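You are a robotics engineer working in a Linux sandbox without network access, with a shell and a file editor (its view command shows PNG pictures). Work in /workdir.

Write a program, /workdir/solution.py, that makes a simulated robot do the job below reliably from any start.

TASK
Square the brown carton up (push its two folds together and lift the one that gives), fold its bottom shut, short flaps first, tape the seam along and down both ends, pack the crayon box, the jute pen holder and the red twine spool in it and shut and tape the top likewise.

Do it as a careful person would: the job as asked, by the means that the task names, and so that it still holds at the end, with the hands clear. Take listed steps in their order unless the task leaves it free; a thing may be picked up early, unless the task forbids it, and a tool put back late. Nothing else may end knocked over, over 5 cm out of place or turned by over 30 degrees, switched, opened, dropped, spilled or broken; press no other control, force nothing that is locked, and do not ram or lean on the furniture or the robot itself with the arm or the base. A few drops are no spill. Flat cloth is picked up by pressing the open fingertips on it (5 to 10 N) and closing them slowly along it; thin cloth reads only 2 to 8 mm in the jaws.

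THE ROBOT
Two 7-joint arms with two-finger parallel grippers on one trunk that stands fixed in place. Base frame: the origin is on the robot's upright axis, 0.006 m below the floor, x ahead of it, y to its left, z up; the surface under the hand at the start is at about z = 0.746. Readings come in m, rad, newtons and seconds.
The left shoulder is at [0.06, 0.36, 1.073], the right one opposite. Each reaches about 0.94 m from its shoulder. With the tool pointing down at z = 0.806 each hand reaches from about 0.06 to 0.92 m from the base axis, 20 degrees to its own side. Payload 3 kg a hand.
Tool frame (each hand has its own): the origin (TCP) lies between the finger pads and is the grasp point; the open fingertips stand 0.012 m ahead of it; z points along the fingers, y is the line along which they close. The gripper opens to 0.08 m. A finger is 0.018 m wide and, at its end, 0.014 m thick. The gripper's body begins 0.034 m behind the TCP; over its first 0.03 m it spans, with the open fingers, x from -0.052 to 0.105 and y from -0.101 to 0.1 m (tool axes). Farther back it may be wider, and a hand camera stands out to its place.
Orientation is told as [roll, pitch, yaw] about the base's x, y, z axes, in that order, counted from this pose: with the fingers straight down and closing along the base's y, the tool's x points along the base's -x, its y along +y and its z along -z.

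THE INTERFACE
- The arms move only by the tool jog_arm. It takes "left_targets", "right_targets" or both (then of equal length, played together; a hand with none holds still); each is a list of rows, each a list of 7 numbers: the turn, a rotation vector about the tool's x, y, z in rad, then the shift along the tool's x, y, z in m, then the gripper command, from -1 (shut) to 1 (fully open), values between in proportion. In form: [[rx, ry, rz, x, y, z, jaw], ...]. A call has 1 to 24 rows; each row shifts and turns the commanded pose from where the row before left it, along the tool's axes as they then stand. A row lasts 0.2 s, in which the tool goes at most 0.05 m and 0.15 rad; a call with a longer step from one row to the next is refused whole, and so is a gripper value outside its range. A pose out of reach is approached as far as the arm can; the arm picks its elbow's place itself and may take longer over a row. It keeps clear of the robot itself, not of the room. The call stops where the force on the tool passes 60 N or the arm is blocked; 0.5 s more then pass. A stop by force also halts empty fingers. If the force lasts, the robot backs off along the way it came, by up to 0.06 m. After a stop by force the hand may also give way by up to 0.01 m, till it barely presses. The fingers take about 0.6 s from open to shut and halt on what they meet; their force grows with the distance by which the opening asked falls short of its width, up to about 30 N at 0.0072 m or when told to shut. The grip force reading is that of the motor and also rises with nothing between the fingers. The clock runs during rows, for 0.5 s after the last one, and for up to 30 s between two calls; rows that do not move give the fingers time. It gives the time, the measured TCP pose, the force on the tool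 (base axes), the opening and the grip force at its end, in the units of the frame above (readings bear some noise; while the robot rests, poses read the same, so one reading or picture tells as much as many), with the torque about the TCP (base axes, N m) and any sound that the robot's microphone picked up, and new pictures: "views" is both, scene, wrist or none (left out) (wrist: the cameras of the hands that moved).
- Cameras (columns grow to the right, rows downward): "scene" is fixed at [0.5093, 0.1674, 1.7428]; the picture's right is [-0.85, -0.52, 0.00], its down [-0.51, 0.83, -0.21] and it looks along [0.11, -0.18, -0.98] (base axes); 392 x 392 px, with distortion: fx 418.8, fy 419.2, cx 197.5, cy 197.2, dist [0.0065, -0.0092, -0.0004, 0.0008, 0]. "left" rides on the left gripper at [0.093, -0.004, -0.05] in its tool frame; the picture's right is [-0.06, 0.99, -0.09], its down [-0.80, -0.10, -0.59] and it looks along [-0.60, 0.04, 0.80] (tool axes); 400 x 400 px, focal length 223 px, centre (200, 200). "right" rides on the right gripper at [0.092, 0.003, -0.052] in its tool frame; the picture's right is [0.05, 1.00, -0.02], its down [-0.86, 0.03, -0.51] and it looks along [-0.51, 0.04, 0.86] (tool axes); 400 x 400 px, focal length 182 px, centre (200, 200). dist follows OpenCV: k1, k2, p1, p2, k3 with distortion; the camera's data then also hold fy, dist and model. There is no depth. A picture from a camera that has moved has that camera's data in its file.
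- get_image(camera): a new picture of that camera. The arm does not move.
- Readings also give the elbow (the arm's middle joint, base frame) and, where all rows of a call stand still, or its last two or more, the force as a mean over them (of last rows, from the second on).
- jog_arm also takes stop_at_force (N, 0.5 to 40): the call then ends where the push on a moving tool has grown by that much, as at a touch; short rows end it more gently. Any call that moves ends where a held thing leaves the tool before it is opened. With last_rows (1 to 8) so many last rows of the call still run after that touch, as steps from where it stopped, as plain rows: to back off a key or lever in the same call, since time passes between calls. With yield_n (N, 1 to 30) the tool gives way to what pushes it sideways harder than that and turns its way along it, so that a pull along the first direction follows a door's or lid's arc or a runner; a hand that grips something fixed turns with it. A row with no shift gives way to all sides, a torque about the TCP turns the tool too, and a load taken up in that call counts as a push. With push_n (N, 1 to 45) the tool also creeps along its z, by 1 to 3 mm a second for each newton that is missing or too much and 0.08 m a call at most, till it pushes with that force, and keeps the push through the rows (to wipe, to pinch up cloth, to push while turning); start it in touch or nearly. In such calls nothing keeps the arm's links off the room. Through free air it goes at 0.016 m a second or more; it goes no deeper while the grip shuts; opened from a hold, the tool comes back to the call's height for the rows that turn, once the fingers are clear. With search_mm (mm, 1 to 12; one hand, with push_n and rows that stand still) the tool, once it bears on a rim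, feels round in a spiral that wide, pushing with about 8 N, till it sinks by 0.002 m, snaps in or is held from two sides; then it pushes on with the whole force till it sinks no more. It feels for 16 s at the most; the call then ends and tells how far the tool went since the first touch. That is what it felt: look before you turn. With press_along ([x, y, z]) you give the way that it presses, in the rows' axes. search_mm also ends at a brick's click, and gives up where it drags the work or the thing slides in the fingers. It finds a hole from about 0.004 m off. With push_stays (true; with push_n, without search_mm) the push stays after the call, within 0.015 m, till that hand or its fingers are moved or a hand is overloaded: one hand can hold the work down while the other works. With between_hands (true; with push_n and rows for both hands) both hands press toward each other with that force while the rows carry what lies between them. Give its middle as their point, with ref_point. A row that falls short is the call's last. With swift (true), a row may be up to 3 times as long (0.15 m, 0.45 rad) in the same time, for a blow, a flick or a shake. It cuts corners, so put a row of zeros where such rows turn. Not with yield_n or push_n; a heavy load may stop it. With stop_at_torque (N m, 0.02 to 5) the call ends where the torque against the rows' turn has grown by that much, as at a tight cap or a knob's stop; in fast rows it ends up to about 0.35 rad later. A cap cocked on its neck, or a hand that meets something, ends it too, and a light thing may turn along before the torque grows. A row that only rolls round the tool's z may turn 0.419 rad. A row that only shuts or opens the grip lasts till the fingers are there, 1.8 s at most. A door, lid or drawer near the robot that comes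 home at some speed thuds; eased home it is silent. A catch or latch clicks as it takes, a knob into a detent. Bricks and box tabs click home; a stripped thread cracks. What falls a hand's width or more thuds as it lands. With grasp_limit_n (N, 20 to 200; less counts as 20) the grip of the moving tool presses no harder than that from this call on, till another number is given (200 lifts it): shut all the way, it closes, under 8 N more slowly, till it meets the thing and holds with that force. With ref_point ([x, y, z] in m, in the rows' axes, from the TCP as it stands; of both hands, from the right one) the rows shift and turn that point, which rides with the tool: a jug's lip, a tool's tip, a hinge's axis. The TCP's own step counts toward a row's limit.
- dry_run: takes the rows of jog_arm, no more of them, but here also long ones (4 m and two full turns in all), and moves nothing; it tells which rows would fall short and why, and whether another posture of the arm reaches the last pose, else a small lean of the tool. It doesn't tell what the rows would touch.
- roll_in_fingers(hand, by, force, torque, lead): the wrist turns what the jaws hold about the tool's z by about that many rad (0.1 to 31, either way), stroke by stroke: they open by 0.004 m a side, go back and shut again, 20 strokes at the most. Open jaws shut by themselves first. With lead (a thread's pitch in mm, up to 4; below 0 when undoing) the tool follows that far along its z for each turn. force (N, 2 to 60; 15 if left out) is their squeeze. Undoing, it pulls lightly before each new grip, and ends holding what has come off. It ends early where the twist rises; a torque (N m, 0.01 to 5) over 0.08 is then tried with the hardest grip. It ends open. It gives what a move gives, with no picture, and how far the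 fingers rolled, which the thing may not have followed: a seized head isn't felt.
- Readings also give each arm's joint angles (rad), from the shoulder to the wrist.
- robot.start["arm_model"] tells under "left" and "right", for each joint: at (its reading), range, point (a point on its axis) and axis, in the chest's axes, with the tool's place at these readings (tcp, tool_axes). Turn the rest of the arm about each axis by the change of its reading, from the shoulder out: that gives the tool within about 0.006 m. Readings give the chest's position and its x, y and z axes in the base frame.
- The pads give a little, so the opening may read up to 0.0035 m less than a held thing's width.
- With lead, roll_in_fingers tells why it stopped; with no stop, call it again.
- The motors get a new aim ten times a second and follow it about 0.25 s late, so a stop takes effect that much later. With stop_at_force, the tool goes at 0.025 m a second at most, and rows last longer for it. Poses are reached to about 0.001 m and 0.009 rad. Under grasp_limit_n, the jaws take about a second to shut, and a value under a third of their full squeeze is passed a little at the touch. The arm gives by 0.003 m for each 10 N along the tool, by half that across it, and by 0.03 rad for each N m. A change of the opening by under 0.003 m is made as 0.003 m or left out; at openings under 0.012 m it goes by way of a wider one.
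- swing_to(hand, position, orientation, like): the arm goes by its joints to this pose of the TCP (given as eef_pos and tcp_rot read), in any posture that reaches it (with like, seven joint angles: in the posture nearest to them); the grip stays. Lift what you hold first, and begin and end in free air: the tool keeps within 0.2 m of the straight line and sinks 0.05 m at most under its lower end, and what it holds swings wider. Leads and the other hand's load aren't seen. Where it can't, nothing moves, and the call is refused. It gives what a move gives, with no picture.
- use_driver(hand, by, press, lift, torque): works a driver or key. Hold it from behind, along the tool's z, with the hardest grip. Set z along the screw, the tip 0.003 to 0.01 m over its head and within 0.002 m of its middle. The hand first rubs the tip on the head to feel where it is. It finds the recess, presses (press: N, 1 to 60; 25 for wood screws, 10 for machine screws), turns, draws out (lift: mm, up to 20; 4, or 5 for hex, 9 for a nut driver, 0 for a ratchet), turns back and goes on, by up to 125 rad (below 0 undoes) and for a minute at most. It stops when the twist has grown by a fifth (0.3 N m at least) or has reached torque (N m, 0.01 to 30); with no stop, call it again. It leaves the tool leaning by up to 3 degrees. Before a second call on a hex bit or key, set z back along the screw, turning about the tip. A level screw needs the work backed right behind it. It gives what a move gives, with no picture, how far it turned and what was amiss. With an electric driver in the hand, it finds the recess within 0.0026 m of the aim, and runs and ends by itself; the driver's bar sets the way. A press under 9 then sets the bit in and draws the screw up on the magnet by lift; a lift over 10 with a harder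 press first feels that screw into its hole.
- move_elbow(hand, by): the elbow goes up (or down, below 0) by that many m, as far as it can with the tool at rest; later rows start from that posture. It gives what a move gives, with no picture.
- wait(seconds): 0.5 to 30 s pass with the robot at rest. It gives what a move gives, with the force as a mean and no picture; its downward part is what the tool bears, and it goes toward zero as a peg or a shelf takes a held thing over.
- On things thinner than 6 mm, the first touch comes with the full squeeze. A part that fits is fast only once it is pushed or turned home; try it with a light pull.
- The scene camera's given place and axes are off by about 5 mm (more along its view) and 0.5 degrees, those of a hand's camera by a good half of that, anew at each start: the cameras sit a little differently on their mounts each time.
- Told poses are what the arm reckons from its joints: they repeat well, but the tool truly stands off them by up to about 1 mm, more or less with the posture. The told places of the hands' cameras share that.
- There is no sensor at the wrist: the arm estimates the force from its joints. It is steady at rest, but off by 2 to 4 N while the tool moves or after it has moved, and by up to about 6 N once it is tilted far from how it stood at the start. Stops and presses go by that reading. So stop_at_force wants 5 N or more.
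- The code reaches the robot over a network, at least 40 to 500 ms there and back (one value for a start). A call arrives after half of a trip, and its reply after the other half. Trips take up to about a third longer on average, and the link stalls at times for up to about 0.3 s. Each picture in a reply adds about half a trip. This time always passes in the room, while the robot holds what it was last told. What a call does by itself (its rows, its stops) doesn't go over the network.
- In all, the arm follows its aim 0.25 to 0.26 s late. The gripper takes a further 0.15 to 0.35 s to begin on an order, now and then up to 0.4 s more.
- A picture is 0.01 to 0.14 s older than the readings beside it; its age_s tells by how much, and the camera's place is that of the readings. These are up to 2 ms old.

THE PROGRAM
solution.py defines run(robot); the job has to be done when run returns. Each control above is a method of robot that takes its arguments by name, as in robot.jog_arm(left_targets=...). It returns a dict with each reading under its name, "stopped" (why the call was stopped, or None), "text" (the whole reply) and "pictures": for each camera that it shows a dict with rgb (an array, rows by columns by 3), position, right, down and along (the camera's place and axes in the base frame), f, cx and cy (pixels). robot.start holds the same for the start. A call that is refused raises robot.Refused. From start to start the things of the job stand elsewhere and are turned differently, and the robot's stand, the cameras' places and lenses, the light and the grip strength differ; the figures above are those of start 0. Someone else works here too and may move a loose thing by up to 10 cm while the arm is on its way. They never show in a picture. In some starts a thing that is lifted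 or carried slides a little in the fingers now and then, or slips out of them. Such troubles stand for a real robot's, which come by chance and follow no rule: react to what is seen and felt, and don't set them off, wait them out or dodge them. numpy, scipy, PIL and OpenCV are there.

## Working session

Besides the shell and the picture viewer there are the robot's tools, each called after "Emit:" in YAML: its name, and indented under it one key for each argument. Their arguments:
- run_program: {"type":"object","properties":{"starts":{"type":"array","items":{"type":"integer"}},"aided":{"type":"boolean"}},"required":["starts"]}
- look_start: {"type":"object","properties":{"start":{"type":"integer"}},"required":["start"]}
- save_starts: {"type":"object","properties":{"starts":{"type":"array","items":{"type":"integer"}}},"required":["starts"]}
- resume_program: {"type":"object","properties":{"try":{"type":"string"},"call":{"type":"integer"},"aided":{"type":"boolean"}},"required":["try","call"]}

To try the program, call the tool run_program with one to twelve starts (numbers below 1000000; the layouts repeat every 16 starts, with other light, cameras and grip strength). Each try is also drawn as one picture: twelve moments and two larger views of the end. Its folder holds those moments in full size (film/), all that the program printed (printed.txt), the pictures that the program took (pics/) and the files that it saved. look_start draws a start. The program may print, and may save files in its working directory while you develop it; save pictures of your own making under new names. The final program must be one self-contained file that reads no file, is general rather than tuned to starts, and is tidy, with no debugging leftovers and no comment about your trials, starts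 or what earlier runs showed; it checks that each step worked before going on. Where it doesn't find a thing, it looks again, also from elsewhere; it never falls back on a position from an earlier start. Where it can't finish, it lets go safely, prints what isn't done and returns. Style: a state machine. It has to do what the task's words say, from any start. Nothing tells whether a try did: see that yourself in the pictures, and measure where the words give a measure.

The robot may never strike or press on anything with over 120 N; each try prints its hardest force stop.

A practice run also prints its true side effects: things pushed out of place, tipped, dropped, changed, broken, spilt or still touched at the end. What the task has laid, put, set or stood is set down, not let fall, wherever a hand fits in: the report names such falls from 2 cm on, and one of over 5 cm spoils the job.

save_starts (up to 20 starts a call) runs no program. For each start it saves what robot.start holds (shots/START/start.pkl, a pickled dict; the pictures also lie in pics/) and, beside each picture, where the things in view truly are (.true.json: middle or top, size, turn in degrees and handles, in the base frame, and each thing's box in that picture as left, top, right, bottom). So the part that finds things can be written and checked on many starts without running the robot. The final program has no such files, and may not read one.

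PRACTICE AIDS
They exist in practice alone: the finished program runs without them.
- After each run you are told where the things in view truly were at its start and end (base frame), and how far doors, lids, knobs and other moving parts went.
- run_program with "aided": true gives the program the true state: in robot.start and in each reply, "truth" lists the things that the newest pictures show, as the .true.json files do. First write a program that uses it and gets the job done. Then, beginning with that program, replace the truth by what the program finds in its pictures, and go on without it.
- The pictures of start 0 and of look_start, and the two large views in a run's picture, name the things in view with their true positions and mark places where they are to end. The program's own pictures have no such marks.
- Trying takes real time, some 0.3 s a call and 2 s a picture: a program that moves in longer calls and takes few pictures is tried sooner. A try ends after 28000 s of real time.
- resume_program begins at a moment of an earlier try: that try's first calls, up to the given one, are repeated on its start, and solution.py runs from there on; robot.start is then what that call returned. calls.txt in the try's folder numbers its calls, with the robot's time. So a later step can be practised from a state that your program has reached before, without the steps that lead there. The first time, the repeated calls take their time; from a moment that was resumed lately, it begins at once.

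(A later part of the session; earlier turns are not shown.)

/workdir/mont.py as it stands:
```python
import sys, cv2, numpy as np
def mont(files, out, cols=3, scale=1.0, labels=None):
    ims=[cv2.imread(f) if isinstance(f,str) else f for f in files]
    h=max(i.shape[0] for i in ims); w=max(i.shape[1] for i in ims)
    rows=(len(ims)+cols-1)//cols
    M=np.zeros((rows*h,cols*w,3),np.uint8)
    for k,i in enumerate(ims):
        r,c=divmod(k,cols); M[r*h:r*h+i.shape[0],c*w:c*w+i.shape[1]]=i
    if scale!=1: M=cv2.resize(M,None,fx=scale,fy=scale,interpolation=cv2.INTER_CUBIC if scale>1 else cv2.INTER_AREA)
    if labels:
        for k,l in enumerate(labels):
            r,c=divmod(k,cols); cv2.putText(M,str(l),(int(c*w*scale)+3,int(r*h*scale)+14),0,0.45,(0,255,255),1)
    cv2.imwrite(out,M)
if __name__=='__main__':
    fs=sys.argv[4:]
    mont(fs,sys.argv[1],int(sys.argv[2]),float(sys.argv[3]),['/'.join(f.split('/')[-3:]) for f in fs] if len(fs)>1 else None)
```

```bash
cd /workdir && bash lg.sh 082_start43 118 160 230; cat tv.py; cat lg.sh; cat sm.sh
```

```text
 118 fold_long | l 565,42,968 e=1,0,5 r=0 F=2,1,9 g=59 | r 561,-58,967 e=1,0,4 r=0 F=0,-2,6 g=60 BB=46 FB=46 LW=88 wall:557,-85,868/0
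 119 fold_long | l 564,33,937 e=0,-4,6 r=0 F=-1,-7,11 g=59 | r 560,-49,937 e=0,4,6 r=1 F=2,8,12 g=60 BB=90 FB=90
 120 fold_long | l 567,126,1072 F=0,0,1 g=60 | r 556,-141,1072 F=0,1,-1 g=60 BB=46 FB=46 LW=87
 > 125 fitted 0.47 along 562,-10,739/-0.9 (87, 90, 45, 48) skew 3 moved 0,-2 err -1,-2
== 125 tape t=254 BB=46 FB=46 LB=90 RB=91 FT=1 LW=87 carton:570,69,868/178/t90
 126 tape | l 441,271,1139 F=1,-1,0 g=80 
 128 approach | r 686,-347,988 F=0,0,-1 g=60 
 129 approach | r 686,-346,898 F=1,-1,-1 g=60 
 > 130 find tape gun 0.64 685,-346,739/20.0
 > 130 find tape gun 0.64 685,-346,739/20.0
 > 130 polish 685,-346,739/20.1 []
 131 approach | r 686,-346,819 F=1,-1,-1 g=60 
 > 132 find tape gun 0.61 685,-347,739/20.1
 > 132 find tape gun 0.61 685,-347,739/20.1
 > 132 polish 685,-347,739/19.9 []
 133 take | r 686,-348,768 F=1,1,0 g=60 
 134 take | r 686,-348,769 F=1,1,0 g=22 T=-0.16 
 135 tape | r 685,-348,818 F=0,0,-5 g=22 T=0.17 gun:719,-317,817/20
 137 tape | r 754,-14,1183 F=1,1,-7 g=22 T=-0.13 gun:768,2,1141/103/t109 leaflet:946,70,871/-86
 138 hold_seam | l 492,-10,994 F=0,0,1 g=80 
 139 hold_seam | l 493,-10,935 e=0,-2,10 r=0 F=-3,0,21 g=76 BB=90 FB=90
 140 lay_strip | r 806,-13,1034 F=1,0,-6 g=22 T=-0.33 gun:806,3,990/138/t107
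 141 push_at | r 825,-14,1014 F=0,0,-6 g=22 T=-0.30 gun:818,2,970/147/t106
 142 push_at | r 821,-13,1013 F=2,0,-8 g=22 T=-0.41 gun:813,2,969/148/t106
 143 push_at | r 819,-14,1014 F=2,0,-6 g=22 T=-0.38 
 144 push_at | r 817,-14,1013 F=3,0,-6 g=22 T=-0.59 
 145 push_at | r 817,-14,1015 F=4,0,-6 g=22 T=-0.58 gun:809,2,971/147/t106
 146 push_at | r 816,-14,1014 F=4,0,-6 g=22 T=-0.66 
 147 push_at | r 816,-14,1014 F=5,0,-6 g=22 T=-0.70 
 148 push_at | r 814,-14,1014 F=6,0,-5 g=22 T=-0.78 
 149 push_at | r 814,-14,1014 F=6,0,-6 g=22 T=-0.89 
 150 push_at | r 813,-14,1014 F=6,0,-6 g=22 T=-0.95 
 151 push_at | r 812,-14,1014 F=6,0,-6 g=22 T=-0.93 
 152 <genexpr> | r 812,-14,1038 F=5,1,-7 g=22 T=-0.85 gun:806,1,993/145/t106
 153 <genexpr> | r 810,-14,1038 F=5,0,-8 g=22 T=-0.92 
 154 <genexpr> | r 807,-14,1037 F=5,0,-8 g=23 T=-1.01 
!! the tape does not stick
 155 tape | r 830,-14,1054 F=0,1,-6 g=23 T=-0.28 gun:824,2,1010/145/t106
 156 leave_seam | l 496,232,1044 F=0,-2,0 g=80 BB=53 FB=53
 158 tape | r 686,-348,1047 F=0,-1,-5 g=22 T=0.07 gun:719,-317,1032/20/t18
 159 put | r 687,-348,788 F=0,0,-3 g=22 T=-0.07 gun:722,-316,782/20/t6
 160 put | r 686,-348,770 e=1,0,3 r=1 F=0,0,-2 g=22 T=-0.01 row 8 (right hand): changed by as much as was asked; the com gun:722,-316,768/20
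import sys,glob,pickle,cv2,re,numpy as np
from mont import mont
ims=[];ls=[]
for d in sorted(sum((glob.glob(f'runs/{r}*') for r in sys.argv[1].split(',')),[])):
    for n in re.findall(r'> (\d+) tape_contrast',open(d+'/log.txt').read()):
        for k in map(int,sys.argv[2].split(',')):
            s,cam,p,t,T=pickle.load(open(f'{d}/p{int(n)-k:03d}.pkl','rb')); im=np.uint8(p['rgb'])[40:360,40:360,::-1]
            ims.append(np.uint8(255*(im/255)**.7)); ls.append(f'{d[5:]} {n}')
mont(ims,'v/a.png',4,float(sys.argv[3]) if len(sys.argv)>3 else 1.2,ls)
# lg.sh RUN from to : log lines by call number
awk -v a=$2 -v b=$3 '{n=($1=="=="||$1==">")?$2:$1; if(n+0>0)c=n+0; if(c>=a&&c<=b)print}' /workdir/runs/$1*/log.txt | grep -v ' rest:.*g=80 *$' | sed 's/stops so far.*//; s/  */ /g; s/:[0-9]* |/ |/' | cut -c1-${4:-200}
# sm.sh N : summary of last N runs
for d in $(ls -d /workdir/runs/*|sort -V|tail -$1); do echo "# $(basename $d) parks $(grep -c ' park:.*' $d/log.txt) $(grep tape_contrast $d/log.txt | awk '{n=split($4,a,","); m=99; for(i=1;i<=11;i++) if(a[i]+0<m) m=a[i]; printf "[%s: %s %s,%s %s,%s]",$2,m,a[12],a[13],a[14],a[15]}') snaps $(grep -o snap $d/log.txt | wc -l)"; awk '{n=($1=="=="||$1==">")?$2:$1; if(n+0>0)c=n+0} /^(!!|EXC|[A-Za-z]*Error)/{print "   ",c,$0}' $d/log.txt | sed 's/; the commanded pose.*//' | cut -c1-130; done
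```

```bash
cd /workdir && ls runs/082_start43 | head -30; ls runs/082_start43/film; bash lg.sh 082_start43 160 215 200 | grep -v 'find\|polish'
```

```text
calls.txt
film
film.png
joints.txt
log.txt
p002.pkl
p003.pkl
p004.pkl
p008.pkl
p009.pkl
p018.pkl
p020.pkl
p032.pkl
p034.pkl
p040.pkl
p042.pkl
p053.pkl
p054.pkl
p061.pkl
p062.pkl
p074.pkl
p075.pkl
p089.pkl
p090.pkl
p104.pkl
p105.pkl
p115.pkl
p116.pkl
p124.pkl
p125.pkl
00_0s.png
01_24s.png
02_64s.png
03_89s.png
04_117s.png
05_171s.png
06_218s.png
07_311s.png
08_392s.png
09_488s.png
10_678s.png
11_744s.png
 160 put | r 686,-348,770 e=1,0,3 r=1 F=0,0,-2 g=22 T=-0.01 row 8 (right hand): changed by as much as was asked; the com gun:722,-316,768/20
 161 put | r 686,-347,769 F=1,0,-1 g=36 
 162 put | r 688,-346,969 F=1,-1,0 g=36 
== 162 check_tape t=335 BB=53 FB=53 LB=90 RB=91 BT=1 FT=1 LW=87
 > 172 fitted 0.32 along 562,-9,739/-2.8 (90, 90, 90, 90) skew 2 moved 0,1 err -1,-1
 > 172 tape_contrast 14,3,0,1,1,1,2,2,0,6,1,0,0,0,0
!! check_tape: the strip is not whole
 173 let_go | l 436,145,1143 F=1,-1,1 g=80 
 174 let_go | r 432,-161,1143 F=1,0,0 g=80 
== 174 recover t=358 BB=53 FB=53 LB=90 RB=91 BT=1 FT=1 LW=87
 > 179 fitted 0.49 along 563,-10,739/-1.5 (96, 96, 51, 54) skew 2 moved 0,0 err 0,-1
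== 179 fold_long t=361 BB=53 FB=53 LB=90 RB=91 BT=1 FT=1 LW=87
 180 fold_long | l 566,103,986 F=-1,1,-1 g=60 | r 560,-123,986 F=0,0,0 g=60 
 181 fold_long | l 564,40,963 F=-1,1,1 g=60 | r 562,-60,963 F=0,0,0 g=60 
 182 fold_long | l 563,32,937 e=0,-4,6 r=1 F=1,-6,13 g=59 | r 561,-52,937 e=0,3,6 r=0 F=-1,7,12 g=59 BB=90 FB=90
 183 fold_long | l 566,124,1071 F=-1,0,0 g=60 | r 559,-144,1072 F=0,1,-2 g=60 BB=53 FB=53
 > 188 fitted 0.49 along 562,-10,739/-1.1 (96, 96, 51, 54) skew 2 moved -1,-1 err -2,-1
== 188 tape t=382 BB=53 FB=53 LB=90 RB=91 BT=1 FT=1 LW=87 carton:569,67,868/178/t90
 189 tape | l 440,267,1139 F=1,-2,1 g=80 
 191 approach | r 686,-347,989 F=1,0,-1 g=60 
 192 approach | r 686,-347,898 F=1,0,0 g=60 
 194 approach | r 689,-346,818 F=0,0,0 g=60 
 196 take | r 688,-347,769 F=0,0,-1 g=60 
 197 take | r 688,-347,769 F=0,0,1 g=22 T=-0.30 
 198 tape | r 688,-346,818 F=1,-1,-5 g=22 T=0.06 gun:722,-315,817/20/t1
 200 tape | r 754,-14,1184 F=1,0,-7 g=22 T=-0.29 gun:768,2,1142/102/t109
 201 hold_seam | l 492,-10,994 F=0,-1,0 g=80 
 202 hold_seam | l 492,-10,934 e=0,-1,10 r=0 F=-2,0,21 g=77 BB=90 FB=90
 203 lay_strip | r 805,-15,1035 F=1,0,-7 g=22 T=-0.30 gun:805,2,991/137/t108
 204 push_at | r 824,-15,1015 F=1,1,-6 g=22 T=-0.34 gun:817,2,971/146/t106
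 205 push_at | r 820,-14,1014 F=1,0,-7 g=22 T=-0.43 gun:813,2,970/146/t106
 206 push_at | r 818,-15,1013 F=1,0,-7 g=22 T=-0.39 
 207 push_at | r 816,-14,1014 F=3,0,-8 g=22 T=-0.38 gun:809,2,971/146/t106
 208 push_at | r 815,-15,1014 F=5,0,-7 g=22 T=-0.74 
 209 push_at | r 815,-15,1014 F=5,0,-6 g=22 T=-0.72 
 210 push_at | r 814,-16,1014 F=5,-1,-6 g=22 T=-0.78 
 211 push_at | r 813,-16,1014 F=6,0,-6 g=22 T=-0.75 
 212 push_at | r 812,-16,1014 F=6,-1,-6 g=22 T=-0.87 
 213 push_at | r 811,-16,1015 F=6,0,-6 g=22 T=-0.76 
 214 push_at | r 811,-16,1015 F=6,0,-6 g=22 T=-0.85 gun:805,1,971/144/t106
 215 push_at | r 810,-16,1015 F=6,1,-6 g=22 T=-0.94 
```

```bash
cd /workdir && for r in 082_start36 082_start37 082_start39 082_start42 082_start45 082_start46 082_start47; do echo $r; grep -B3 -A1 genexpr runs/$r/log.txt | head -6 | sed 's/  */ /g' | cut -c1-150; done
```

```text
082_start36
 155 push_at:1457 | r 835,-40,1005 F=3,2,-10 g=22 T=-0.84 
 156 push_at:1457 | r 835,-41,1006 F=4,3,-12 g=22 T=-0.91 rip 
 157 push_at:1457 | r 834,-41,1005 F=4,3,-8 g=22 T=-1.15 
 158 <genexpr>:1478 | r 834,-41,1028 F=3,-1,-8 g=22 T=-0.99 rip gun:826,-40,983/173/t90
 159 lay_strip:1480 | r 834,-41,1044 F=2,2,-8 g=22 T=-0.98 rip gun:826,-40,998/173/t90
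--
082_start37
 140 push_at:1457 | r 788,-28,1017 F=2,-1,-3 g=22 T=-0.94 
 141 push_at:1457 | r 788,-28,1017 F=2,-1,-3 g=22 T=-0.93 
 142 push_at:1457 | r 787,-28,1018 e=2,-1,1 r=2 F=3,-2,-2 g=22 T=-1.17 
 143 <genexpr>:1478 | r 787,-27,1041 e=2,-1,0 r=2 F=2,-3,-6 g=22 T=-1.16 rip gun:781,-27,997/175/t90
 144 lay_strip:1480 | r 787,-28,1056 e=1,-2,0 r=2 F=3,-3,-4 g=22 T=-1.15 rip gun:781,-28,1012/175/t90
--
082_start39
 153 push_at:1457 | r 768,-54,1010 F=4,0,-1 g=22 T=-0.58 
 154 push_at:1457 | r 768,-54,1011 F=6,-1,0 g=22 T=-0.68 
 155 push_at:1457 | r 767,-54,1011 F=6,-1,-1 g=22 T=-0.82 
 156 <genexpr>:1478 | r 766,-54,1034 F=3,0,-2 g=22 T=-0.85 rip gun:759,-52,987/172/t90
 157 lay_strip:1480 | r 766,-54,1049 F=4,0,-4 g=22 T=-0.90 rip gun:759,-52,1003/172/t90
--
082_start42
 126 push_at:1457 | r 791,-54,1012 F=5,2,-1 g=22 T=-1.09 
 127 push_at:1457 | r 790,-54,1013 F=7,1,0 g=22 T=-1.15 
 128 push_at:1457 | r 790,-54,1012 e=2,-2,0 r=2 F=6,2,-2 g=22 T=-1.23 gun:783,-51,967/164/t90
 129 <genexpr>:1478 | r 790,-54,1036 e=2,-2,0 r=1 F=6,2,-2 g=22 T=-1.22 rip gun:783,-51,991/164/t90
 130 lay_strip:1480 | r 790,-54,1050 e=2,-2,-1 r=1 F=6,1,-3 g=22 T=-1.25 rip gun:783,-51,1005/164/t90
--
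082_start45
 139 push_at:1457 | r 846,-75,1020 F=6,-2,-4 g=22 T=-0.79 rip 
 140 push_at:1457 | r 846,-76,1020 F=6,-2,-4 g=22 T=-0.85 
 141 push_at:1457 | r 845,-76,1020 e=2,-1,1 r=2 F=7,-2,-4 g=22 T=-1.02 
 142 <genexpr>:1478 | r 845,-75,1043 e=2,-1,0 r=2 F=6,-3,-7 g=22 T=-0.97 rip gun:839,-72,998/166/t90
 143 lay_strip:1480 | r 845,-75,1058 e=2,-1,0 r=2 F=6,-4,-7 g=22 T=-0.95 rip gun:838,-72,1013/166/t90
--
082_start46
 127 push_at:1457 | r 775,11,1014 F=2,9,-9 g=22 T=-0.74 rip 
 128 push_at:1457 | r 774,11,1015 e=2,-1,1 r=2 F=2,10,-9 g=22 T=-0.92 gun:767,13,970/177/t90
 129 push_at:1457 | r 774,11,1015 e=3,-1,1 r=2 F=3,9,-9 g=22 T=-0.96 
 130 <genexpr>:1478 | r 773,11,1038 e=3,-1,0 r=2 F=4,8,-12 g=22 T=-1.10 rip gun:767,12,993/177/t90
 131 lay_strip:1480 | r 773,11,1053 e=2,-1,0 r=2 F=4,8,-10 g=22 T=-0.95 rip gun:767,13,1009/177/t90
--
082_start47
 140 push_at:1457 | r 841,-52,1008 F=1,-1,-4 g=22 T=-0.65 
 141 push_at:1457 | r 841,-52,1008 F=1,-1,-4 g=22 T=-0.62 
 142 push_at:1457 | r 840,-52,1008 F=3,-2,-3 g=22 T=-0.88 
 143 <genexpr>:1478 | r 839,-51,1031 F=2,-2,-6 g=22 T=-0.81 rip gun:833,-50,986/172/t90
 144 lay_strip:1480 | r 839,-51,1046 F=3,-2,-6 g=22 T=-0.80 rip gun:833,-49,1001/172/t90
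--
```

```bash
cd /workdir && for d in runs/07[0-9]_* runs/08[0-9]_*; do [ -f $d/log.txt ] && echo "$(basename $d) $(grep -E ' (tape|lay_strip|push_at):' $d/log.txt | grep -o 'gun:[^ ]*/t[0-9]*' | sed 's/.*\/t//' | awk '$1>45' | sort -n | uniq | tr '\n' ' ')"; done | awk 'NF>1' | tr '\n' ';'; echo; cat src/b_vision.py src/c_shapes.py
```

```text
070_start17 89 90 ;070_start19 89 90 ;070_start20 89 90 ;070_start21 89 90 ;070_start22 90 ;070_start23 89 90 ;070_start25 90 ;070_start28 89 90 ;070_start30 89 90 91 ;071_start20 89 90 ;071_start21 90 ;071_start24 90 ;071_start25 177 ;071_start28 89 90 ;071_start40 90 ;071_start44 89 90 ;073_start24 88 90 ;073_start25 89 90 ;073_start40 89 90 ;073_start41 89 90 ;073_start8 90 91 ;079_start24 90 ;079_start41 86 89 90 91 ;079_start8 90 ;082_start36 90 ;082_start37 90 ;082_start38 90 ;082_start39 89 90 ;082_start42 89 90 ;082_start43 106 107 108 109 ;082_start45 90 ;082_start46 90 ;082_start47 89 90 ;082_start48 89 90 ;082_start56 90 ;082_start57 90 ;
class View:
    """One picture with its camera, and the maps that shapes are matched against."""

    def __init__(self, picture, tool=None, mount_error=(0, 0, 0)):
        self.origin = np.float32(picture["position"])
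        self.axes = np.float32([picture["right"], picture["down"], picture["along"]])
        self.focal = np.float32([picture["f"], picture.get("fy") or picture["f"]])
        self.centre = np.float32([picture["cx"], picture["cy"]]) - 0.5
        self.dist = picture.get("dist")
        self.rgb = rgb = cv2.GaussianBlur(np.float32(picture["rgb"]), (0, 0), 0.8)
        gx, gy = (cv2.Scharr(np.log(rgb + 20), -1, *order) / 32 for order in ((1, 0), (0, 1)))
        slope = np.sqrt((gx * gx + gy * gy).sum(2)) + 1e-6
        busy = slope / (slope + 0.08)
        redness = (rgb[..., 0] - rgb[..., 1]) / (rgb[..., 0] + rgb[..., 1] + 10)
        maps = np.dstack([(gy * gy - gx * gx).sum(2) / slope ** 2 * busy, -2 * (gx * gy).sum(2) / slope ** 2 * busy,
                          np.clip((redness - 0.3) / 0.12, 0, 1), busy])
        self.free, self.maps = np.ones(slope.shape, np.float32), {0: maps}
        if tool is not None:
            self.origin += tool.axes @ mount_error
            self.hide_hand(tool)

    def hide(self, corners):
        """Leaves out the part of the picture that a body with these corners takes up."""
        cv2.fillConvexPoly(self.free, cv2.convexHull(np.int32(self.pixels(corners))), 0)
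        self.maps = {0: self.maps[0] * self.free[..., None]}

    def hide_hand(self, tool):
        parts = [[(x, side * (tool.gap / 2 + y), z) for x in (-0.011, 0.011)
                  for y, z in ((-0.002, 0.013), (0.016, 0.013), (0.028, -0.04), (0.002, -0.04))] for side in (-1, 1)]
        parts.append([(0.022, y, z) for y in (-0.1, 0.1) for z in (-0.033, -0.08)])
        for corners in parts:
            self.hide(tool.world(corners))

    def pixels(self, points):
        local = (np.float32(points) - self.origin) @ self.axes.T
        depth = np.maximum(local[..., 2], 0.01)
        x, y = local[..., 0] / depth, local[..., 1] / depth
        if self.dist is not None:
            k1, k2, p1, p2, k3 = np.float32(self.dist)
            r = np.minimum(x * x + y * y, 1)
            gain = 1 + r * (k1 + r * (k2 + r * k3))
            x, y = x * gain + 2 * p1 * x * y + p2 * (r + 2 * x * x), y * gain + p1 * (r + 2 * y * y) + 2 * p2 * x * y
        return np.stack([x, y], -1) * self.focal + self.centre

    @staticmethod
    def sample(image, pixels):
        rows = np.clip(pixels, -9, 9999).reshape(-1, pixels.shape[-2], 2)
        return cv2.remap(image, rows, None, cv2.INTER_LINEAR).reshape(pixels.shape[:-1] + image.shape[2:])

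    def blurred(self, blur):
        if blur not in self.maps:
            gain = np.hypot(1, blur / 1.5)
            self.maps[blur] = cv2.GaussianBlur(self.maps[0], (0, 0), blur) * np.float32([gain, gain, 1, 1])
        return self.maps[blur]

    def response(self, points, lines, tints, blur=0):
        """For each probe: how well the picture bears it out, and whether it is in view."""
        pixels = self.pixels(points)
        step = self.pixels(points + 0.002 * lines) - pixels
        dx, dy = step[..., 0], step[..., 1]
        seen = self.sample(self.blurred(blur), pixels)
        edge = (seen[..., 0] * (dx * dx - dy * dy) + seen[..., 1] * 2 * dx * dy) / (dx * dx + dy * dy + 1e-3)
        return edge + (seen[..., 2:] * tints).sum(-1), self.sample(self.free, pixels)


# A shape is an array of probes: a point, the direction of an edge there, and weights for redness and for texture.

def edges(corners, spacing, closed=False):
    corners = np.array(corners, float)
    probes = []
    for a, b in zip(corners, np.roll(corners, -1, 0) if closed else corners[1:]):
        count = max(1, round(np.linalg.norm(b - a) / spacing))
        part = np.zeros((count, 8))
        part[:, :3] = a + (b - a) * (np.arange(count)[:, None] + 0.5) / count
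        part[:, 3:6] = unit(b - a)
        probes.append(part)
    return np.vstack(probes)


def circle(centre, radius, count):
    angles = np.arange(count) * 360 / count
    probes = np.zeros((count, 8))
    probes[:, :3] = centre
    probes[:, :2] += radius * np.column_stack([cos(angles), sin(angles)])
    probes[:, 3:5] = np.column_stack([-sin(angles), cos(angles)])
    return probes


def oblong(x0, x1, y0, y1, z, spacing):
    return edges([(x0, y0, z), (x1, y0, z), (x1, y1, z), (x0, y1, z)], spacing, closed=True)


def tinted(probes, red=0.0, busy=0.0):
    probes[:, 3:] = (0, 0, 0, red, busy)
    return probes


def posed(probes, frame):
    return np.hstack([frame.world(probes[:, :3]), probes[:, 3:6] @ frame.axes.T, probes[:, 6:]])


def match(views, shape, place, blur=0, shifts=np.zeros((1, 3))):
    """The mean response to a shape (or a list of them, one a view) at a place, for each of the shifts."""
    total = weight = 0
    for view, probes in zip(views, shape if isinstance(shape, list) else [shape] * len(views)):
        if len(probes):
            points = np.float32(place.world(probes[:, :3]) + shifts[:, None])
            borne, seen = view.response(points, np.float32(probes[:, 3:6] @ place.axes.T), probes[:, 6:], blur)
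            total, weight = total + borne.sum(-1), weight + 0.75 * seen.sum(-1) + 0.25 * len(probes)
    return np.zeros(len(shifts)) + total / (weight + 1)


def square_grid(half_x, half_y, step):
    xs, ys = (np.arange(-round(half / step), round(half / step) + 1) * step for half in (half_x, half_y))
    return np.array([(x, y, 0) for x in xs for y in ys])


def scan(views, shape, around, shifts, yaws, blur, count=1):
    """The best few places, well apart, among the given shifts and turns of a place."""
    shifts = shifts @ around.axes.T
    scores = np.array([match(views, shape, around.moved(yaw=yaw), blur, shifts) for yaw in yaws])
    found = []
    for _ in range(count):
        i, j = np.unravel_index(scores.argmax(), scores.shape)
        found.append((scores[i, j], Place(around.point + shifts[j], around.yaw + yaws[i])))
        scores[max(0, i - 1):i + 2, np.linalg.norm(shifts - shifts[j], axis=1) < 0.025] = -9
    return found


def search(views, shape, around, shifts, step, yaw_span=0, yaw_step=1, seeds=12):
    """Coarse-to-fine search; gives (score, place) pairs, the best first."""
    pixel = np.mean([np.linalg.norm(view.origin - around.point) / view.focal[0] for view in views])
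    blur = lambda size: round(0.5 * size / pixel)
    yaws = np.arange(-round(yaw_span / yaw_step), round(yaw_span / yaw_step) + 1) * yaw_step
    found = scan(views, shape, around, shifts, yaws, blur(step), seeds)
    while step > 0.0008:
        step, yaw_step = step / 2, yaw_step / 2
        yaws = np.arange(-2, 3) * yaw_step if yaw_span else [0]
        found = [scan(views, shape, place, square_grid(2 * step, 2 * step, step), yaws, blur(step))[0]
                 for _, place in found]
        found = sorted(found, key=lambda pair: -pair[0])[:max(3, len(found) * 2 // 3)]
    return found


def polish(views, build, place, sizes, slack):
    """Refines a place together with the sizes that `build` takes, each within about its slack."""
    steps = np.r_[0.002, 0.002, 2, slack]

    def cost(change):
        x, y, yaw, *grown = change * steps
        return 0.01 * change[3:] @ change[3:] - match(views, build(*np.add(sizes, grown)), place.moved(x, y, yaw=yaw))[0]

    fits = [minimize(cost, np.zeros(len(steps)), method="Nelder-Mead", options=dict(
        initial_simplex=np.eye(len(steps) + 1, len(steps), -1) * reach, xatol=0.05, fatol=0.001)) for reach in (1, -1)]
    x, y, yaw, *grown = min(fits, key=lambda fit: fit.fun).x * steps
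    return place.moved(x, y, yaw=yaw), np.add(sizes, grown)


TABLE_HALF, SILL = 0.615, 0.035
TABLE = edges([(0.6, -TABLE_HALF, 0), (0, -TABLE_HALF, 0), (0, TABLE_HALF, 0), (0.6, TABLE_HALF, 0)], 0.03)

LEAFLET_HALF, LEAFLET_LEAN, LEAFLET_DEPTH, LEAFLET_TOP = 0.21, 0.152, 0.193, 0.265
LEAFLET = np.vstack([
    edges([(0, -LEAFLET_HALF, 0.002), (0, LEAFLET_HALF, 0.002)], 0.02),
    edges([(0, LEAFLET_HALF, 0.002), (LEAFLET_LEAN, LEAFLET_HALF, LEAFLET_TOP),
           (LEAFLET_LEAN, -LEAFLET_HALF, LEAFLET_TOP), (0, -LEAFLET_HALF, 0.002)], 0.03),
    tinted(edges([(0.035, -0.19, 0.06), (0.035, 0.19, 0.06)], 0.03), busy=1)])

# The flat carton about its middle: the folds lie at either end of y, the slots between the flaps nearer the left one.
FLAT_HALF, FLAT_DEPTH, FOLD_GRIP = 0.185, 0.13, -0.04
FLAT = np.vstack([
    edges([(-0.128, 0.186, 0.004), (-FLAT_DEPTH, 0.036, 0.009), (-FLAT_DEPTH, -0.184, 0.01),
           (FLAT_DEPTH, -0.184, 0.01), (FLAT_DEPTH, 0.036, 0.009), (0.128, 0.186, 0.004)], 0.02, closed=True),
    *(edges([(side * 0.06, 0.036, 0.009), (side * 0.12, 0.036, 0.009)], 0.012) for side in (-1, 1))])

# The tape gun about the point where it is gripped: x toward the roller, the roll on the side of y, its plate below.
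GUN_HUB, GUN_ROLLER = vec(0.077, 0.026, 0.054), vec(0.184, -0.036, 0.054)
GUN_PLATE = edges([(0.185, -0.032, 0), (0.177, -0.044, 0), (0.008, -0.016, 0), (0.005, 0.038, 0), (0.104, 0.039, 0)], 0.015, True)
GUN_HANDLE = np.vstack([
    edges([(0.02, 0.011, 0.036), (-0.109, 0.011, 0.036), (-0.109, -0.011, 0.036), (0.02, -0.011, 0.036)], 0.015),
    tinted(edges([(-0.1, 0, 0.036), (0.015, 0, 0.036)], 0.012), red=1),
    tinted(edges([(-0.01, 0.04, 0.03), (-0.13, 0.04, 0.03), (-0.13, -0.04, 0.03), (0.02, -0.04, 0.03)], 0.04), red=-1)])
GUN = np.vstack([circle(GUN_HUB, 0.037, 18), circle(GUN_HUB, 0.053, 12), circle(GUN_ROLLER, 0.01, 4),
                 tinted(circle(GUN_HUB, 0.025, 8), red=1), GUN_HANDLE])
GUN_FROM_BELOW = np.vstack([
    GUN_PLATE, tinted(oblong(0.02, 0.12, -0.012, 0.022, 0, 0.02), red=-1, busy=-1),
    *(circle((*GUN_HUB[:2], 0.004), radius, 24)[2:11] for radius in (0.037, 0.053)),
    tinted(circle((*GUN_HUB[:2], 0.004), 0.027, 36)[6:13], red=1),
    posed(GUN_HANDLE[GUN_HANDLE[:, 0] < 0], Frame(-0.01 * Z, np.eye(3)))])
GUN_EDGEWISE = np.vstack([
    GUN_PLATE, circle(GUN_HUB, 0.053, 16), edges([(0.01, 0, 0.012), (-0.109, 0, 0.012), (-0.109, 0, 0.045), (0.01, 0, 0.045)], 0.012),
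    tinted(edges([(0, 0, 0.018), (-0.1, 0, 0.018), (-0.1, 0, 0.039), (0, 0, 0.039)], 0.014), red=1),
    tinted(edges([(-0.03, 0, -0.01), (-0.135, 0, -0.01), (-0.135, 0, 0.068), (-0.03, 0, 0.068)], 0.02), red=-1)])


def spool_shape(radius=0.0245, height=0.043):
    top = vec(0, 0, height)
    return np.vstack([
        circle(top * 0.9, radius, 16), circle(top * 0.1, radius, 8), circle(top, 0.008, 12),
        tinted(circle(top, 0.017, 6), red=1), tinted(circle(top * 0.15, 0.016, 8), red=1),
        tinted(circle(top, 0.003, 6), red=-1), tinted(circle(top, 0.045, 8), red=-1)])


def holder_shape(radius=0.028, height=0.071):
    top = vec(0, 0, height)
    return np.vstack([
        circle(top, radius - 0.001, 12), circle(top, radius - 0.004, 16), circle(top * 0.03, radius, 8),
        tinted(circle(top, 0.014, 8), red=1), tinted(circle(top, 0.003, 6), red=1),
        tinted(circle(top * 0.05, 0.02, 6), red=-1), tinted(circle(top, radius + 0.007, 8), red=-1)])


def lying_shape(radius, height, red):
    """A spool (red) or a holder (not so) as seen from the side of its x."""
    def outline(margin, spacing):
        y, z = radius + margin, height + margin
        return edges([(0, -y, -margin), (0, y, -margin), (0, y, z), (0, -y, z)], spacing, closed=True)

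    rims = np.vstack([circle((0, 0, z), radius, 16) for z in (0, height)])
    return np.vstack([rims[rims[:, 0] > 0.001], *(edges([(0, y, 0), (0, y, height)], 0.006) for y in (-radius, radius)),
                      tinted(outline(-0.012, 0.01), red=1.5 * red - 0.5, busy=1 - red), tinted(outline(0.014, 0.025), -1, -1),
                      tinted(circle((0, 0, height - 0.003), 0.012, 4), red=1)])


def box_shape(half_length=0.05, half_width=0.025, height=0.024):
    def outline(margin, z, spacing):
        return oblong(-half_length - margin, half_length + margin, -half_width - margin, half_width + margin, z, spacing)

    return np.vstack([outline(0, height, 0.008), outline(0, 0, 0.025),
                      tinted(outline(-0.015, height, 0.012), red=-0.5, busy=1),
                      tinted(outline(0.025, height / 2, 0.03), busy=-1)])


PADS = np.vstack([edges([(0.0082, side * 0.042, 0.0105), (0.0082, side * 0.0495, 0.0105), (0.0082, side * 0.0495, -0.004),
                         (-0.0105, side * 0.0495, -0.004), (-0.0105, side * 0.043, -0.004)], 0.0015) for side in (-1, 1)])


def mount_error(shots):
    """How far a hand's camera sits off its told place (tool axes), from (view, tool) pairs of the open fingertips."""
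    view, tool = shots[0]
    sight = tool_axes(tool.local(view.origin), Y)
    best = np.zeros(3)
    for step, count, blur in ((0.001, 9, 1), (0.0002, 5, 0)):
        line = np.arange(-count, count + 1) * step
        shifts = best + np.stack(np.meshgrid(line, line, 2 * line), -1).reshape(-1, 3) @ sight.T
        best = shifts[sum(match([view], PADS, tool, blur, shifts @ tool.axes.T) for view, tool in shots).argmax()]
    return -best
```

```bash
cd /workdir && cat src/a_geom.py src/f_room.py
```

```text
from collections import Counter
from contextlib import suppress
from dataclasses import dataclass, replace
from itertools import cycle, product

import cv2
import numpy as np
from scipy.optimize import minimize
from scipy.spatial.transform import Rotation

X, Y, Z = np.eye(3)
DOWN = np.diag([-1.0, 1.0, -1.0])
HANDS = {"left": 1, "right": -1}
OPEN, TIP, WRIST = 0.08, 0.012, 0.21


def vec(*parts):
    return np.array(parts, float)


def unit(v):
    return v / np.linalg.norm(v)


def sin(degrees):
    return np.sin(np.radians(degrees))


def cos(degrees):
    return np.cos(np.radians(degrees))


def wrap(degrees, period=360):
    return (degrees + period / 2) % period - period / 2


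def bearing(v):
    return np.degrees(np.arctan2(v[1], v[0]))


def toward(degrees):
    return vec(cos(degrees), sin(degrees), 0)


def turn(axis, degrees):
    return Rotation.from_rotvec(unit(axis) * np.radians(degrees)).as_matrix()


def tool_axes(z, x):
    """The tool's orientation with the fingers along z and the camera on the side of x."""
    z = unit(z)
    x = unit(x - z * (x @ z))
    return np.column_stack([x, np.cross(z, x), z])


class Frame:
    """A point with three axes; as a pose of a hand it may also name the opening of the fingers."""

    def __init__(self, point, axes, gap=None):
        self.point, self.axes, self.gap = np.array(point, float), axes, gap

    def world(self, local):
        return self.point + np.asarray(local) @ self.axes.T

    def local(self, world):
        return (np.asarray(world) - self.point) @ self.axes

    def at(self, x=0.0, y=0.0, z=0.0):
        return self.world(vec(x, y, z))

    def shifted(self, shift, gap=None):
        return Frame(self.point + shift, self.axes, self.gap if gap is None else gap)


class Place(Frame):
    """An upright frame, turned by yaw degrees."""

    def __init__(self, point, yaw=0.0):
        self.yaw, self.ahead, self.left = float(yaw), toward(yaw), toward(yaw + 90)
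        super().__init__(point, np.column_stack([self.ahead, self.left, Z]))

    def moved(self, x=0.0, y=0.0, z=0.0, yaw=0.0):
        return Place(self.at(x, y, z), self.yaw + yaw)

    def distance(self, other):
        return np.linalg.norm((self.point - other.point)[:2])

    def way_to(self, other, steps=10):
        return [Place(self.point + (other.point - self.point) * k, self.yaw + wrap(other.yaw - self.yaw) * k)
                for k in np.arange(1, steps + 1) / steps]


LEANS = (0, 25, 45)


class Thing:
    """Something that is picked up. Its discs (x, y, radius, height) cover it; grips are hand poses in its frame."""

    sizes = slack = ()
    period, squeeze, sure, hand, place = 0, 20, 0.27, "left", None

    def find(self, views, around, shifts, step):
        return search(views, self.shape(*self.sizes), around, shifts, step, self.period / 2, 15)[0]

    def cover(self):
        discs = np.array(self.discs(), float)
        discs[:, :2] = self.place.world(discs[:, :3] * (1, 1, 0))[:, :2]
        return discs

    def hull(self):
        return self.place.world(np.vstack([circle((x, y, z), radius + 0.003, 12)[:, :3]
                                           for x, y, radius, height in self.discs() for z in (0, height)]))

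    def working_grips(self):
        return self.grips()

    def tumbles(self):
        """The thing in the other ways in which it may lie after a fall."""
        return []


class Gun(Thing):
    name, period, squeeze, sure, hand, width = "tape gun", 360, 200, 0.45, "right", 0.022

    def shape(self):
        return GUN

    def discs(self):
        return [(*GUN_HUB[:2], 0.056, 0.06), (0.145, -0.012, 0.035, 0.056), (*GUN_ROLLER[:2], 0.02, 0.056),
                *((x, 0, 0.016, 0.042) for x in (-0.095, -0.06, -0.025, 0.01))]

    def grips(self):
        return [Frame((0, 0, 0.029), tool_axes(-Z, -X), 0.06)]

    def tumbles(self):
        yield FlippedGun()
        for spin, side in ((68, -99), (141, -99), (-83, 83)):
            by_roll = [Frame(vec(*GUN_HUB[:2], 0.028) + 0.036 * toward(side), tool_axes(-toward(side), toward(side + quarter)), OPEN)
                       for quarter in (-90, 90)]
            yield Toppled(self, GUN_EDGEWISE, spin, by_roll, 0.054, 45)


class CrayonBox(Thing):
    name, period, sure = "crayon box", 180, 0.22
    sizes, slack, shape = (0.05, 0.025, 0.024), (0.004, 0.002, 0.002), staticmethod(box_shape)
    width = property(lambda self: 2 * self.sizes[1])

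    def discs(self):
        return [(x, 0, 0.033, self.sizes[2]) for x in (-0.028, 0.028)]

    def grips(self, leans=LEANS, off_middle=0.0, depth=0.004):
        return [Frame((end * off_middle, 0, self.sizes[2] - depth), leaning(-end * X, lean, end * X), self.width + 0.022)
                for end in (1, -1) for lean in leans]

    def working_grips(self):
        """Near either end and leaning back over the box, as the hand has to lean to get down into the carton."""
        return self.grips([10], 0.033, 0)


class Round(Thing):
    width = property(lambda self: 2 * self.sizes[0])

    def discs(self):
        return [(0, 0, *self.sizes)]

    def grips(self, leans=LEANS):
        return [Frame((0, 0, self.sizes[1] - 0.01), leaning(-toward(yaw), lean, toward(yaw)), min(self.width + 0.022, OPEN))
                for yaw in range(0, 360, 15) for lean in leans]

    def working_grips(self):
        return self.grips([self.lean])

    def tumbles(self):
        grip = Frame((0, 0, self.sizes[1] - 0.014), leaning(X, 45, X), OPEN)
        yield Toppled(self, lying_shape(*self.sizes, self.red), 0, [grip], self.width, 20)


class Spool(Round):
    name, lean, sure, red = "twine spool", 26, 0.4, True
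    sizes, slack, shape = (0.0245, 0.043), (0.0015, 0.0015), staticmethod(spool_shape)


class Holder(Round):
    name, lean, sure, red = "pen holder", -5, 0.33, False
    sizes, slack, shape = (0.028, 0.071), (0.003, 0.005), staticmethod(holder_shape)


class Toppled(Thing):
    """A thing that lies on the rim of its first disc, spun about it by so many degrees."""

    period = 360

    def __init__(self, thing, shape, spin, grips, width, askew):
        self.name, self.hand, self.squeeze, self.width, self.askew = thing.name, thing.hand, thing.squeeze, width, askew
        x, y, self.radius, _ = thing.discs()[0]
        self.middle, axes = vec(x, y, 0), turn(Y, -90) @ turn(Z, spin)
        self.lie = Frame(self.radius * Z - axes @ self.middle, axes)
        self.own_shape, self.own_grips = shape, grips

    def shape(self):
        return posed(self.own_shape, self.lie)

    def grips(self):
        return [carried(self.lie, grip) for grip in self.own_grips]

    def ways(self, grip):
        """The hand's way up from here, and down to where the thing is let go: askew, but so that it sinks on its foot."""
        axes = self.lie.axes.T @ grip.axes
        onward = toward(bearing(axes[:, 2]))
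        rim, tilt = self.middle + self.radius * onward, turn(np.cross(Z, onward), self.askew)
        last = Frame(rim + tilt @ (self.lie.local(grip.point) - rim), tilt @ axes, 0)
        return [grip.shifted(0.1 * Z, 0)], [last.shifted(0.12 * Z), last]


class FlippedGun(Thing):
    """The tape gun with its plate up."""

    name, period, hand, width = Gun.name, Gun.period, Gun.hand, Gun.width

    def shape(self):
        return posed(GUN_FROM_BELOW, Frame(0.058 * Z, turn(X, 180)))

    def grips(self):
        return [Frame((-0.088, 0, 0.023), tool_axes(-Z, end * X), 0.06) for end in (-1, 1)]

    def ways(self, grip):
        """Held lightly by the end of its handle, it swings between the fingers: up to hang, and down on its other side."""
        length = GUN_ROLLER[0] - grip.point[0]

        def raised(angle, axes):
            return Frame((GUN_ROLLER[0] - length * cos(angle), 0, 0.029 * cos(angle) + (length + 0.012) * sin(angle)), axes, 0)

        up = [raised(angle, grip.axes) for angle in range(10, 91, 10)]
        down = [raised(angle, turn(Y, -angle / 3) @ turn(Z, 180) @ grip.axes) for angle in range(80, -1, -10)]
        return [*up, up[-1].shifted(0.03 * Z)], [down[0].shifted(0.03 * Z), *down]


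def carried(place, grip):
    return Frame(place.world(grip.point), place.axes @ grip.axes, grip.gap)


def twist(hand, axes):
    """By how many degrees a hand that points down is turned from where it is most at ease."""
    return abs(wrap(bearing(axes[:, 0]) - HANDS[hand] * 110))


def hand_balls(pose):
    """Balls that cover a hand: their middles in the base frame, and their radii."""
    balls = [(0, y, z, 0.024) for y in np.linspace(-0.08, 0.08, 7) for z in (-0.056, -0.09)]
    balls += [(0, side * (pose.gap / 2 + y), z, 0.01) for side in (-1, 1) for y, z in ((0.006, 0.003), (0.017, -0.024))]
    balls += [(0.09, 0, -0.063, 0.022), (-0.04, 0, -0.06, 0.02), (0, 0, -0.15, 0.05), (0, 0, -0.22, 0.055)]
    balls = np.array(balls)
    return pose.world(balls[:, :3]), balls[:, 3]


def beyond(place, points, x0, y0, x1, y1):
    """The distance of points from an oblong that is given in a frame."""
    local = place.local(points)[..., :2]
    return np.linalg.norm(local - np.clip(local, (x0, y0), (x1, y1)), axis=-1)


class Room:
    """Where everything stands, and where there is room."""

    SHOULDERS = {"left": vec(0.06, 0.36, 1.073), "right": vec(0.06, -0.36, 1.073)}

    def __init__(self):
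        self.table = self.leaflet = self.flat = self.work = self.rolling = None
        self.backed = HANDS["left"]
        self.gun, self.box, self.spool, self.holder = Gun(), CrayonBox(), Spool(), Holder()
        self.loose = [self.gun, self.spool, self.holder, self.box]

    @property
    def goods(self):
        """What is still to be packed, in order."""
        return [thing for thing in (self.box, self.spool, self.holder) if thing in self.loose]

    def set_height(self, z):
        for place in (self.table, self.leaflet, self.flat, *(thing.place for thing in self.loose)):
            place.point[2] = z

    def from_leaflet(self, points):
        x, y, z = np.moveaxis(self.leaflet.local(points), -1, 0)
        face = (z * LEAFLET_LEAN - x * LEAFLET_TOP) / np.hypot(LEAFLET_LEAN, LEAFLET_TOP)
        return np.max([face, np.abs(y) - LEAFLET_HALF, x - LEAFLET_DEPTH, z - LEAFLET_TOP], 0)

    def from_rim(self, points):
        x, y, _ = np.moveaxis(self.table.local(points), -1, 0)
        return np.minimum(x, TABLE_HALF - np.abs(y))

    def from_wall(self, points):
        """The distance from the wall along the table's left end, and from the window sill in front of it."""
        x, y, _ = np.moveaxis(self.table.local(points), -1, 0)
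        return TABLE_HALF - y - SILL * (x < 0.05)

    def wrist_room(self, points):
        """What is left between the wall and the widest part of a wrist at these points."""
        return self.from_wall(points) - 0.13

    def from_thing(self, thing, points):
        discs = thing.cover()
        aside = np.linalg.norm(points[..., None, :2] - discs[:, :2], axis=-1) - discs[:, 2]
        return np.maximum(aside, points[..., None, 2] - self.table.point[2] - discs[:, 3]).min(-1)

    def others(self, thing=None):
        return [other for other in self.loose if other.place and not (thing and other.name == thing.name)]

    def clearance(self, points, but=None):
        things = [self.from_thing(thing, points) for thing in self.others(but)]
        return np.min([self.from_leaflet(points), self.from_wall(points), *things], 0)

    def from_flat(self, points):
        return beyond(self.flat, points, -FLAT_DEPTH, -FLAT_HALF, FLAT_DEPTH, FLAT_HALF)

    def from_work(self, points, tall):
        """The distance from where carton and hands pass low over the table, also to take the gun and the crayon box."""
        zones = [*product((self.work, self.rolling), [(-0.14, -0.24, 0.14, 0.21), (-0.05, -0.31, 0.08, 0.4 if tall else 0.3)]),
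                 *((low.place, (-0.05, -0.105, 0.05, 0.105)) for low in (self.gun, self.box) if tall and low in self.loose)]
        for _, x, way in self.slides():
            zones += product(way, [(-FLAT_DEPTH, -FLAT_HALF, FLAT_DEPTH, FLAT_HALF), (x - 0.03, -0.255, x + 0.03, 0.255)])
        return np.min([beyond(place, points, *bounds) for place, bounds in zones], 0)

    def slides(self):
        """How the flat carton gets to where it is squared: which hands, at what x on its folds, through which places.

        While only one hand reaches, that one pushes it on, and steers it by pushing off the middle."""
        flat, goal = self.flat, self.squaring
        for _ in range(4):
            if all(self.stretch(hand, flat.at(FOLD_GRIP, side * 0.125, 0.22)) < 0.79 for hand, side in HANDS.items()):
                break
            hand, yaw = self.nearer_hand(flat.point), np.clip(goal.yaw - flat.yaw, -25, 25)
            way = [flat, *flat.way_to(flat.moved(yaw=yaw / 2).moved(y=-0.07 * HANDS[hand], yaw=yaw / 2))]
            yield [hand], -HANDS[hand] * yaw / 280, way
            flat = way[-1]
        yield list(HANDS), FOLD_GRIP, [flat, *flat.way_to(goal)]

    @property
    def squaring(self):
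        return self.rolling.moved(y=-0.035 * self.backed)

    def stretch(self, hand, points):
        return np.linalg.norm(points - self.SHOULDERS[hand], axis=-1)

    def nearer_hand(self, point):
        return min(HANDS, key=lambda hand: self.stretch(hand, point))

    def lookout(self, hand, point):
        """The spot nearest to a point that a hand reaches above all that stands on the table."""
        spots = self.table.moved(0.25, z=0.31).world(square_grid(0.25, TABLE_HALF, 0.02))
        stretch = self.stretch(hand, spots + WRIST * Z)
        spots = spots[(self.wrist_room(spots) > 0.02) & (stretch > 0.38) & (stretch < 0.72)]
        return spots[np.linalg.norm(spots - point, axis=1).argmin()]

    def bare_spot(self):
        """A hand, and a spot within its reach where it can touch the table."""
        spots = self.flat.world(square_grid(0.3, 0.45, 0.01))
        centres, radii = hand_balls(Frame(TIP * Z, DOWN, 0.02))
        free = np.min([(self.clearance(spots[:, None] + centres) - radii).min(1),
                       self.from_flat(spots) - 0.02, self.from_rim(spots) - 0.02], 0)
        merits = {hand: np.minimum(free, 0.04) - 10 * (self.stretch(hand, spots + 0.22 * Z) - 0.5) ** 4 for hand in HANDS}
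        hand = max(HANDS, key=lambda hand: merits[hand].max())
        return hand, spots[merits[hand].argmax()]

    def choose_work_place(self):
        """The place and heading for the standing carton that leaves the arms and the tape gun most room.

        Rolling the carton over takes more width, and is done farther along the table if the wall is near."""
        spots = vec(0.57, -0.1, self.table.point[2]) + square_grid(0.2, 0.45, 0.005)
        choices = []
        for heading in range(-30, 21, 2):
            def at(*offset):
                return spots + turn(Z, heading) @ offset

            wants = [(self.from_rim(spots), 0.125), (self.from_rim(at(0, 0.15, 0)), 0.02), (self.from_rim(at(0, -0.22, 0)), 0.02),
                     *((self.from_leaflet(at(*point)), 0.02) for point in
                       [(0.35, -0.034, 0.145), (0.35, -0.11, 0.145), (0.32, -0.29, 0.17),
                        (0.13, 0.15, 0), (0.13, -0.03, 0), (0.13, -0.22, 0), (0.09, -0.45, 0.07)]),
                     (self.from_wall(at(0.08, 0.45, 0)), 0), (self.from_thing(self.gun, spots), 0.17),
                     (np.linalg.norm(spots - self.gun.place.point, axis=1), 0.24),
                     (0.765, self.stretch("right", at(0.262, -0.2, 0.32))), (self.stretch("right", at(-0.28, -0.18, 0.2)), 0.295),
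                     (0.77, self.stretch("left", at(-0.07, 0, 0.45))), (spots[:, 0], 0.38 + 0.43 * spots[:, 1] - 0.012 * heading),
                     (3 * self.stretch("right", at(-0.365, 0, 0.375)), 3 * 0.165)]
            cost = sum(np.maximum(need - have, 0) ** 2 for have, need in wants)
            cost += 0.005 * (np.sum((spots[:, :2] - (0.58, 0)) ** 2, 1) + (0.004 * heading) ** 2)
            choices.append((cost.min(), heading, spots[cost.argmin()]))
        _, heading, spot = min(choices)
        self.work = Place(spot, heading)
        self.rolling = Place(spot - max(0.045 - self.from_wall(self.work.at(0.08, 0.45)), 0) * self.table.left, heading)
        for thing in self.goods:
            thing.hand = "left" if self.stretch("left", self.rolling.at(z=0.33)) < 0.74 else "right"

    def in_the_way(self, thing):
        discs = thing.cover()
        points = np.column_stack([discs[:, :2], np.full(len(discs), self.table.point[2])])
        return (self.from_work(points, thing is self.holder) - discs[:, 2]).min() < 0

    def parking(self, thing, grip):
        """The nearest place for a thing that is off the work and leaves room to take it again."""
        spots = self.table.at(0.25) + square_grid(0.25, TABLE_HALF, 0.015) @ self.table.axes.T
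        discs, (balls, radii) = np.array(thing.discs()), hand_balls(grip)
        yaws = range(-60, 61, 10) if thing is self.gun else thing.place.yaw + np.arange(0, 360, 15)
        choices = []
        for yaw in yaws:
            points = spots[:, None] + (discs[:, :3] * (1, 1, 0)) @ turn(Z, yaw).T
            wants = [(self.from_work(points, thing is self.holder), 0.015, 3), (self.from_rim(points), 0.02, 3),
                     (self.clearance(points, thing), 0.035, 3), (self.clearance(points, thing), 0.08, 0.1)]
            cost = sum(weight * np.maximum(need - (have - discs[:, 2]).min(1), 0) for have, need, weight in wants)
            cost += 3 * np.maximum(radii + 0.005 - self.clearance(spots[:, None] + balls @ turn(Z, yaw).T, thing), 0).max(1)
            wrists = spots + turn(Z, yaw) @ grip.at(z=-WRIST)
            stretch = self.stretch(thing.hand, wrists + 0.09 * Z)
            cost += np.maximum([stretch - 0.7, 0.33 - stretch, 0.015 - self.wrist_room(wrists)], 0).sum(0)
            cost += 0.02 * np.linalg.norm(spots - thing.place.point, axis=1) + 0.00002 * abs(wrap(yaw - thing.place.yaw))
            cost += 0.001 * max(twist(thing.hand, turn(Z, yaw) @ grip.axes) - (120 if thing is self.gun else 80), 0)
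            choices.append((cost.min(), yaw, spots[cost.argmin()]))
        _, yaw, spot = min(choices)
        return Place(spot, yaw)
```

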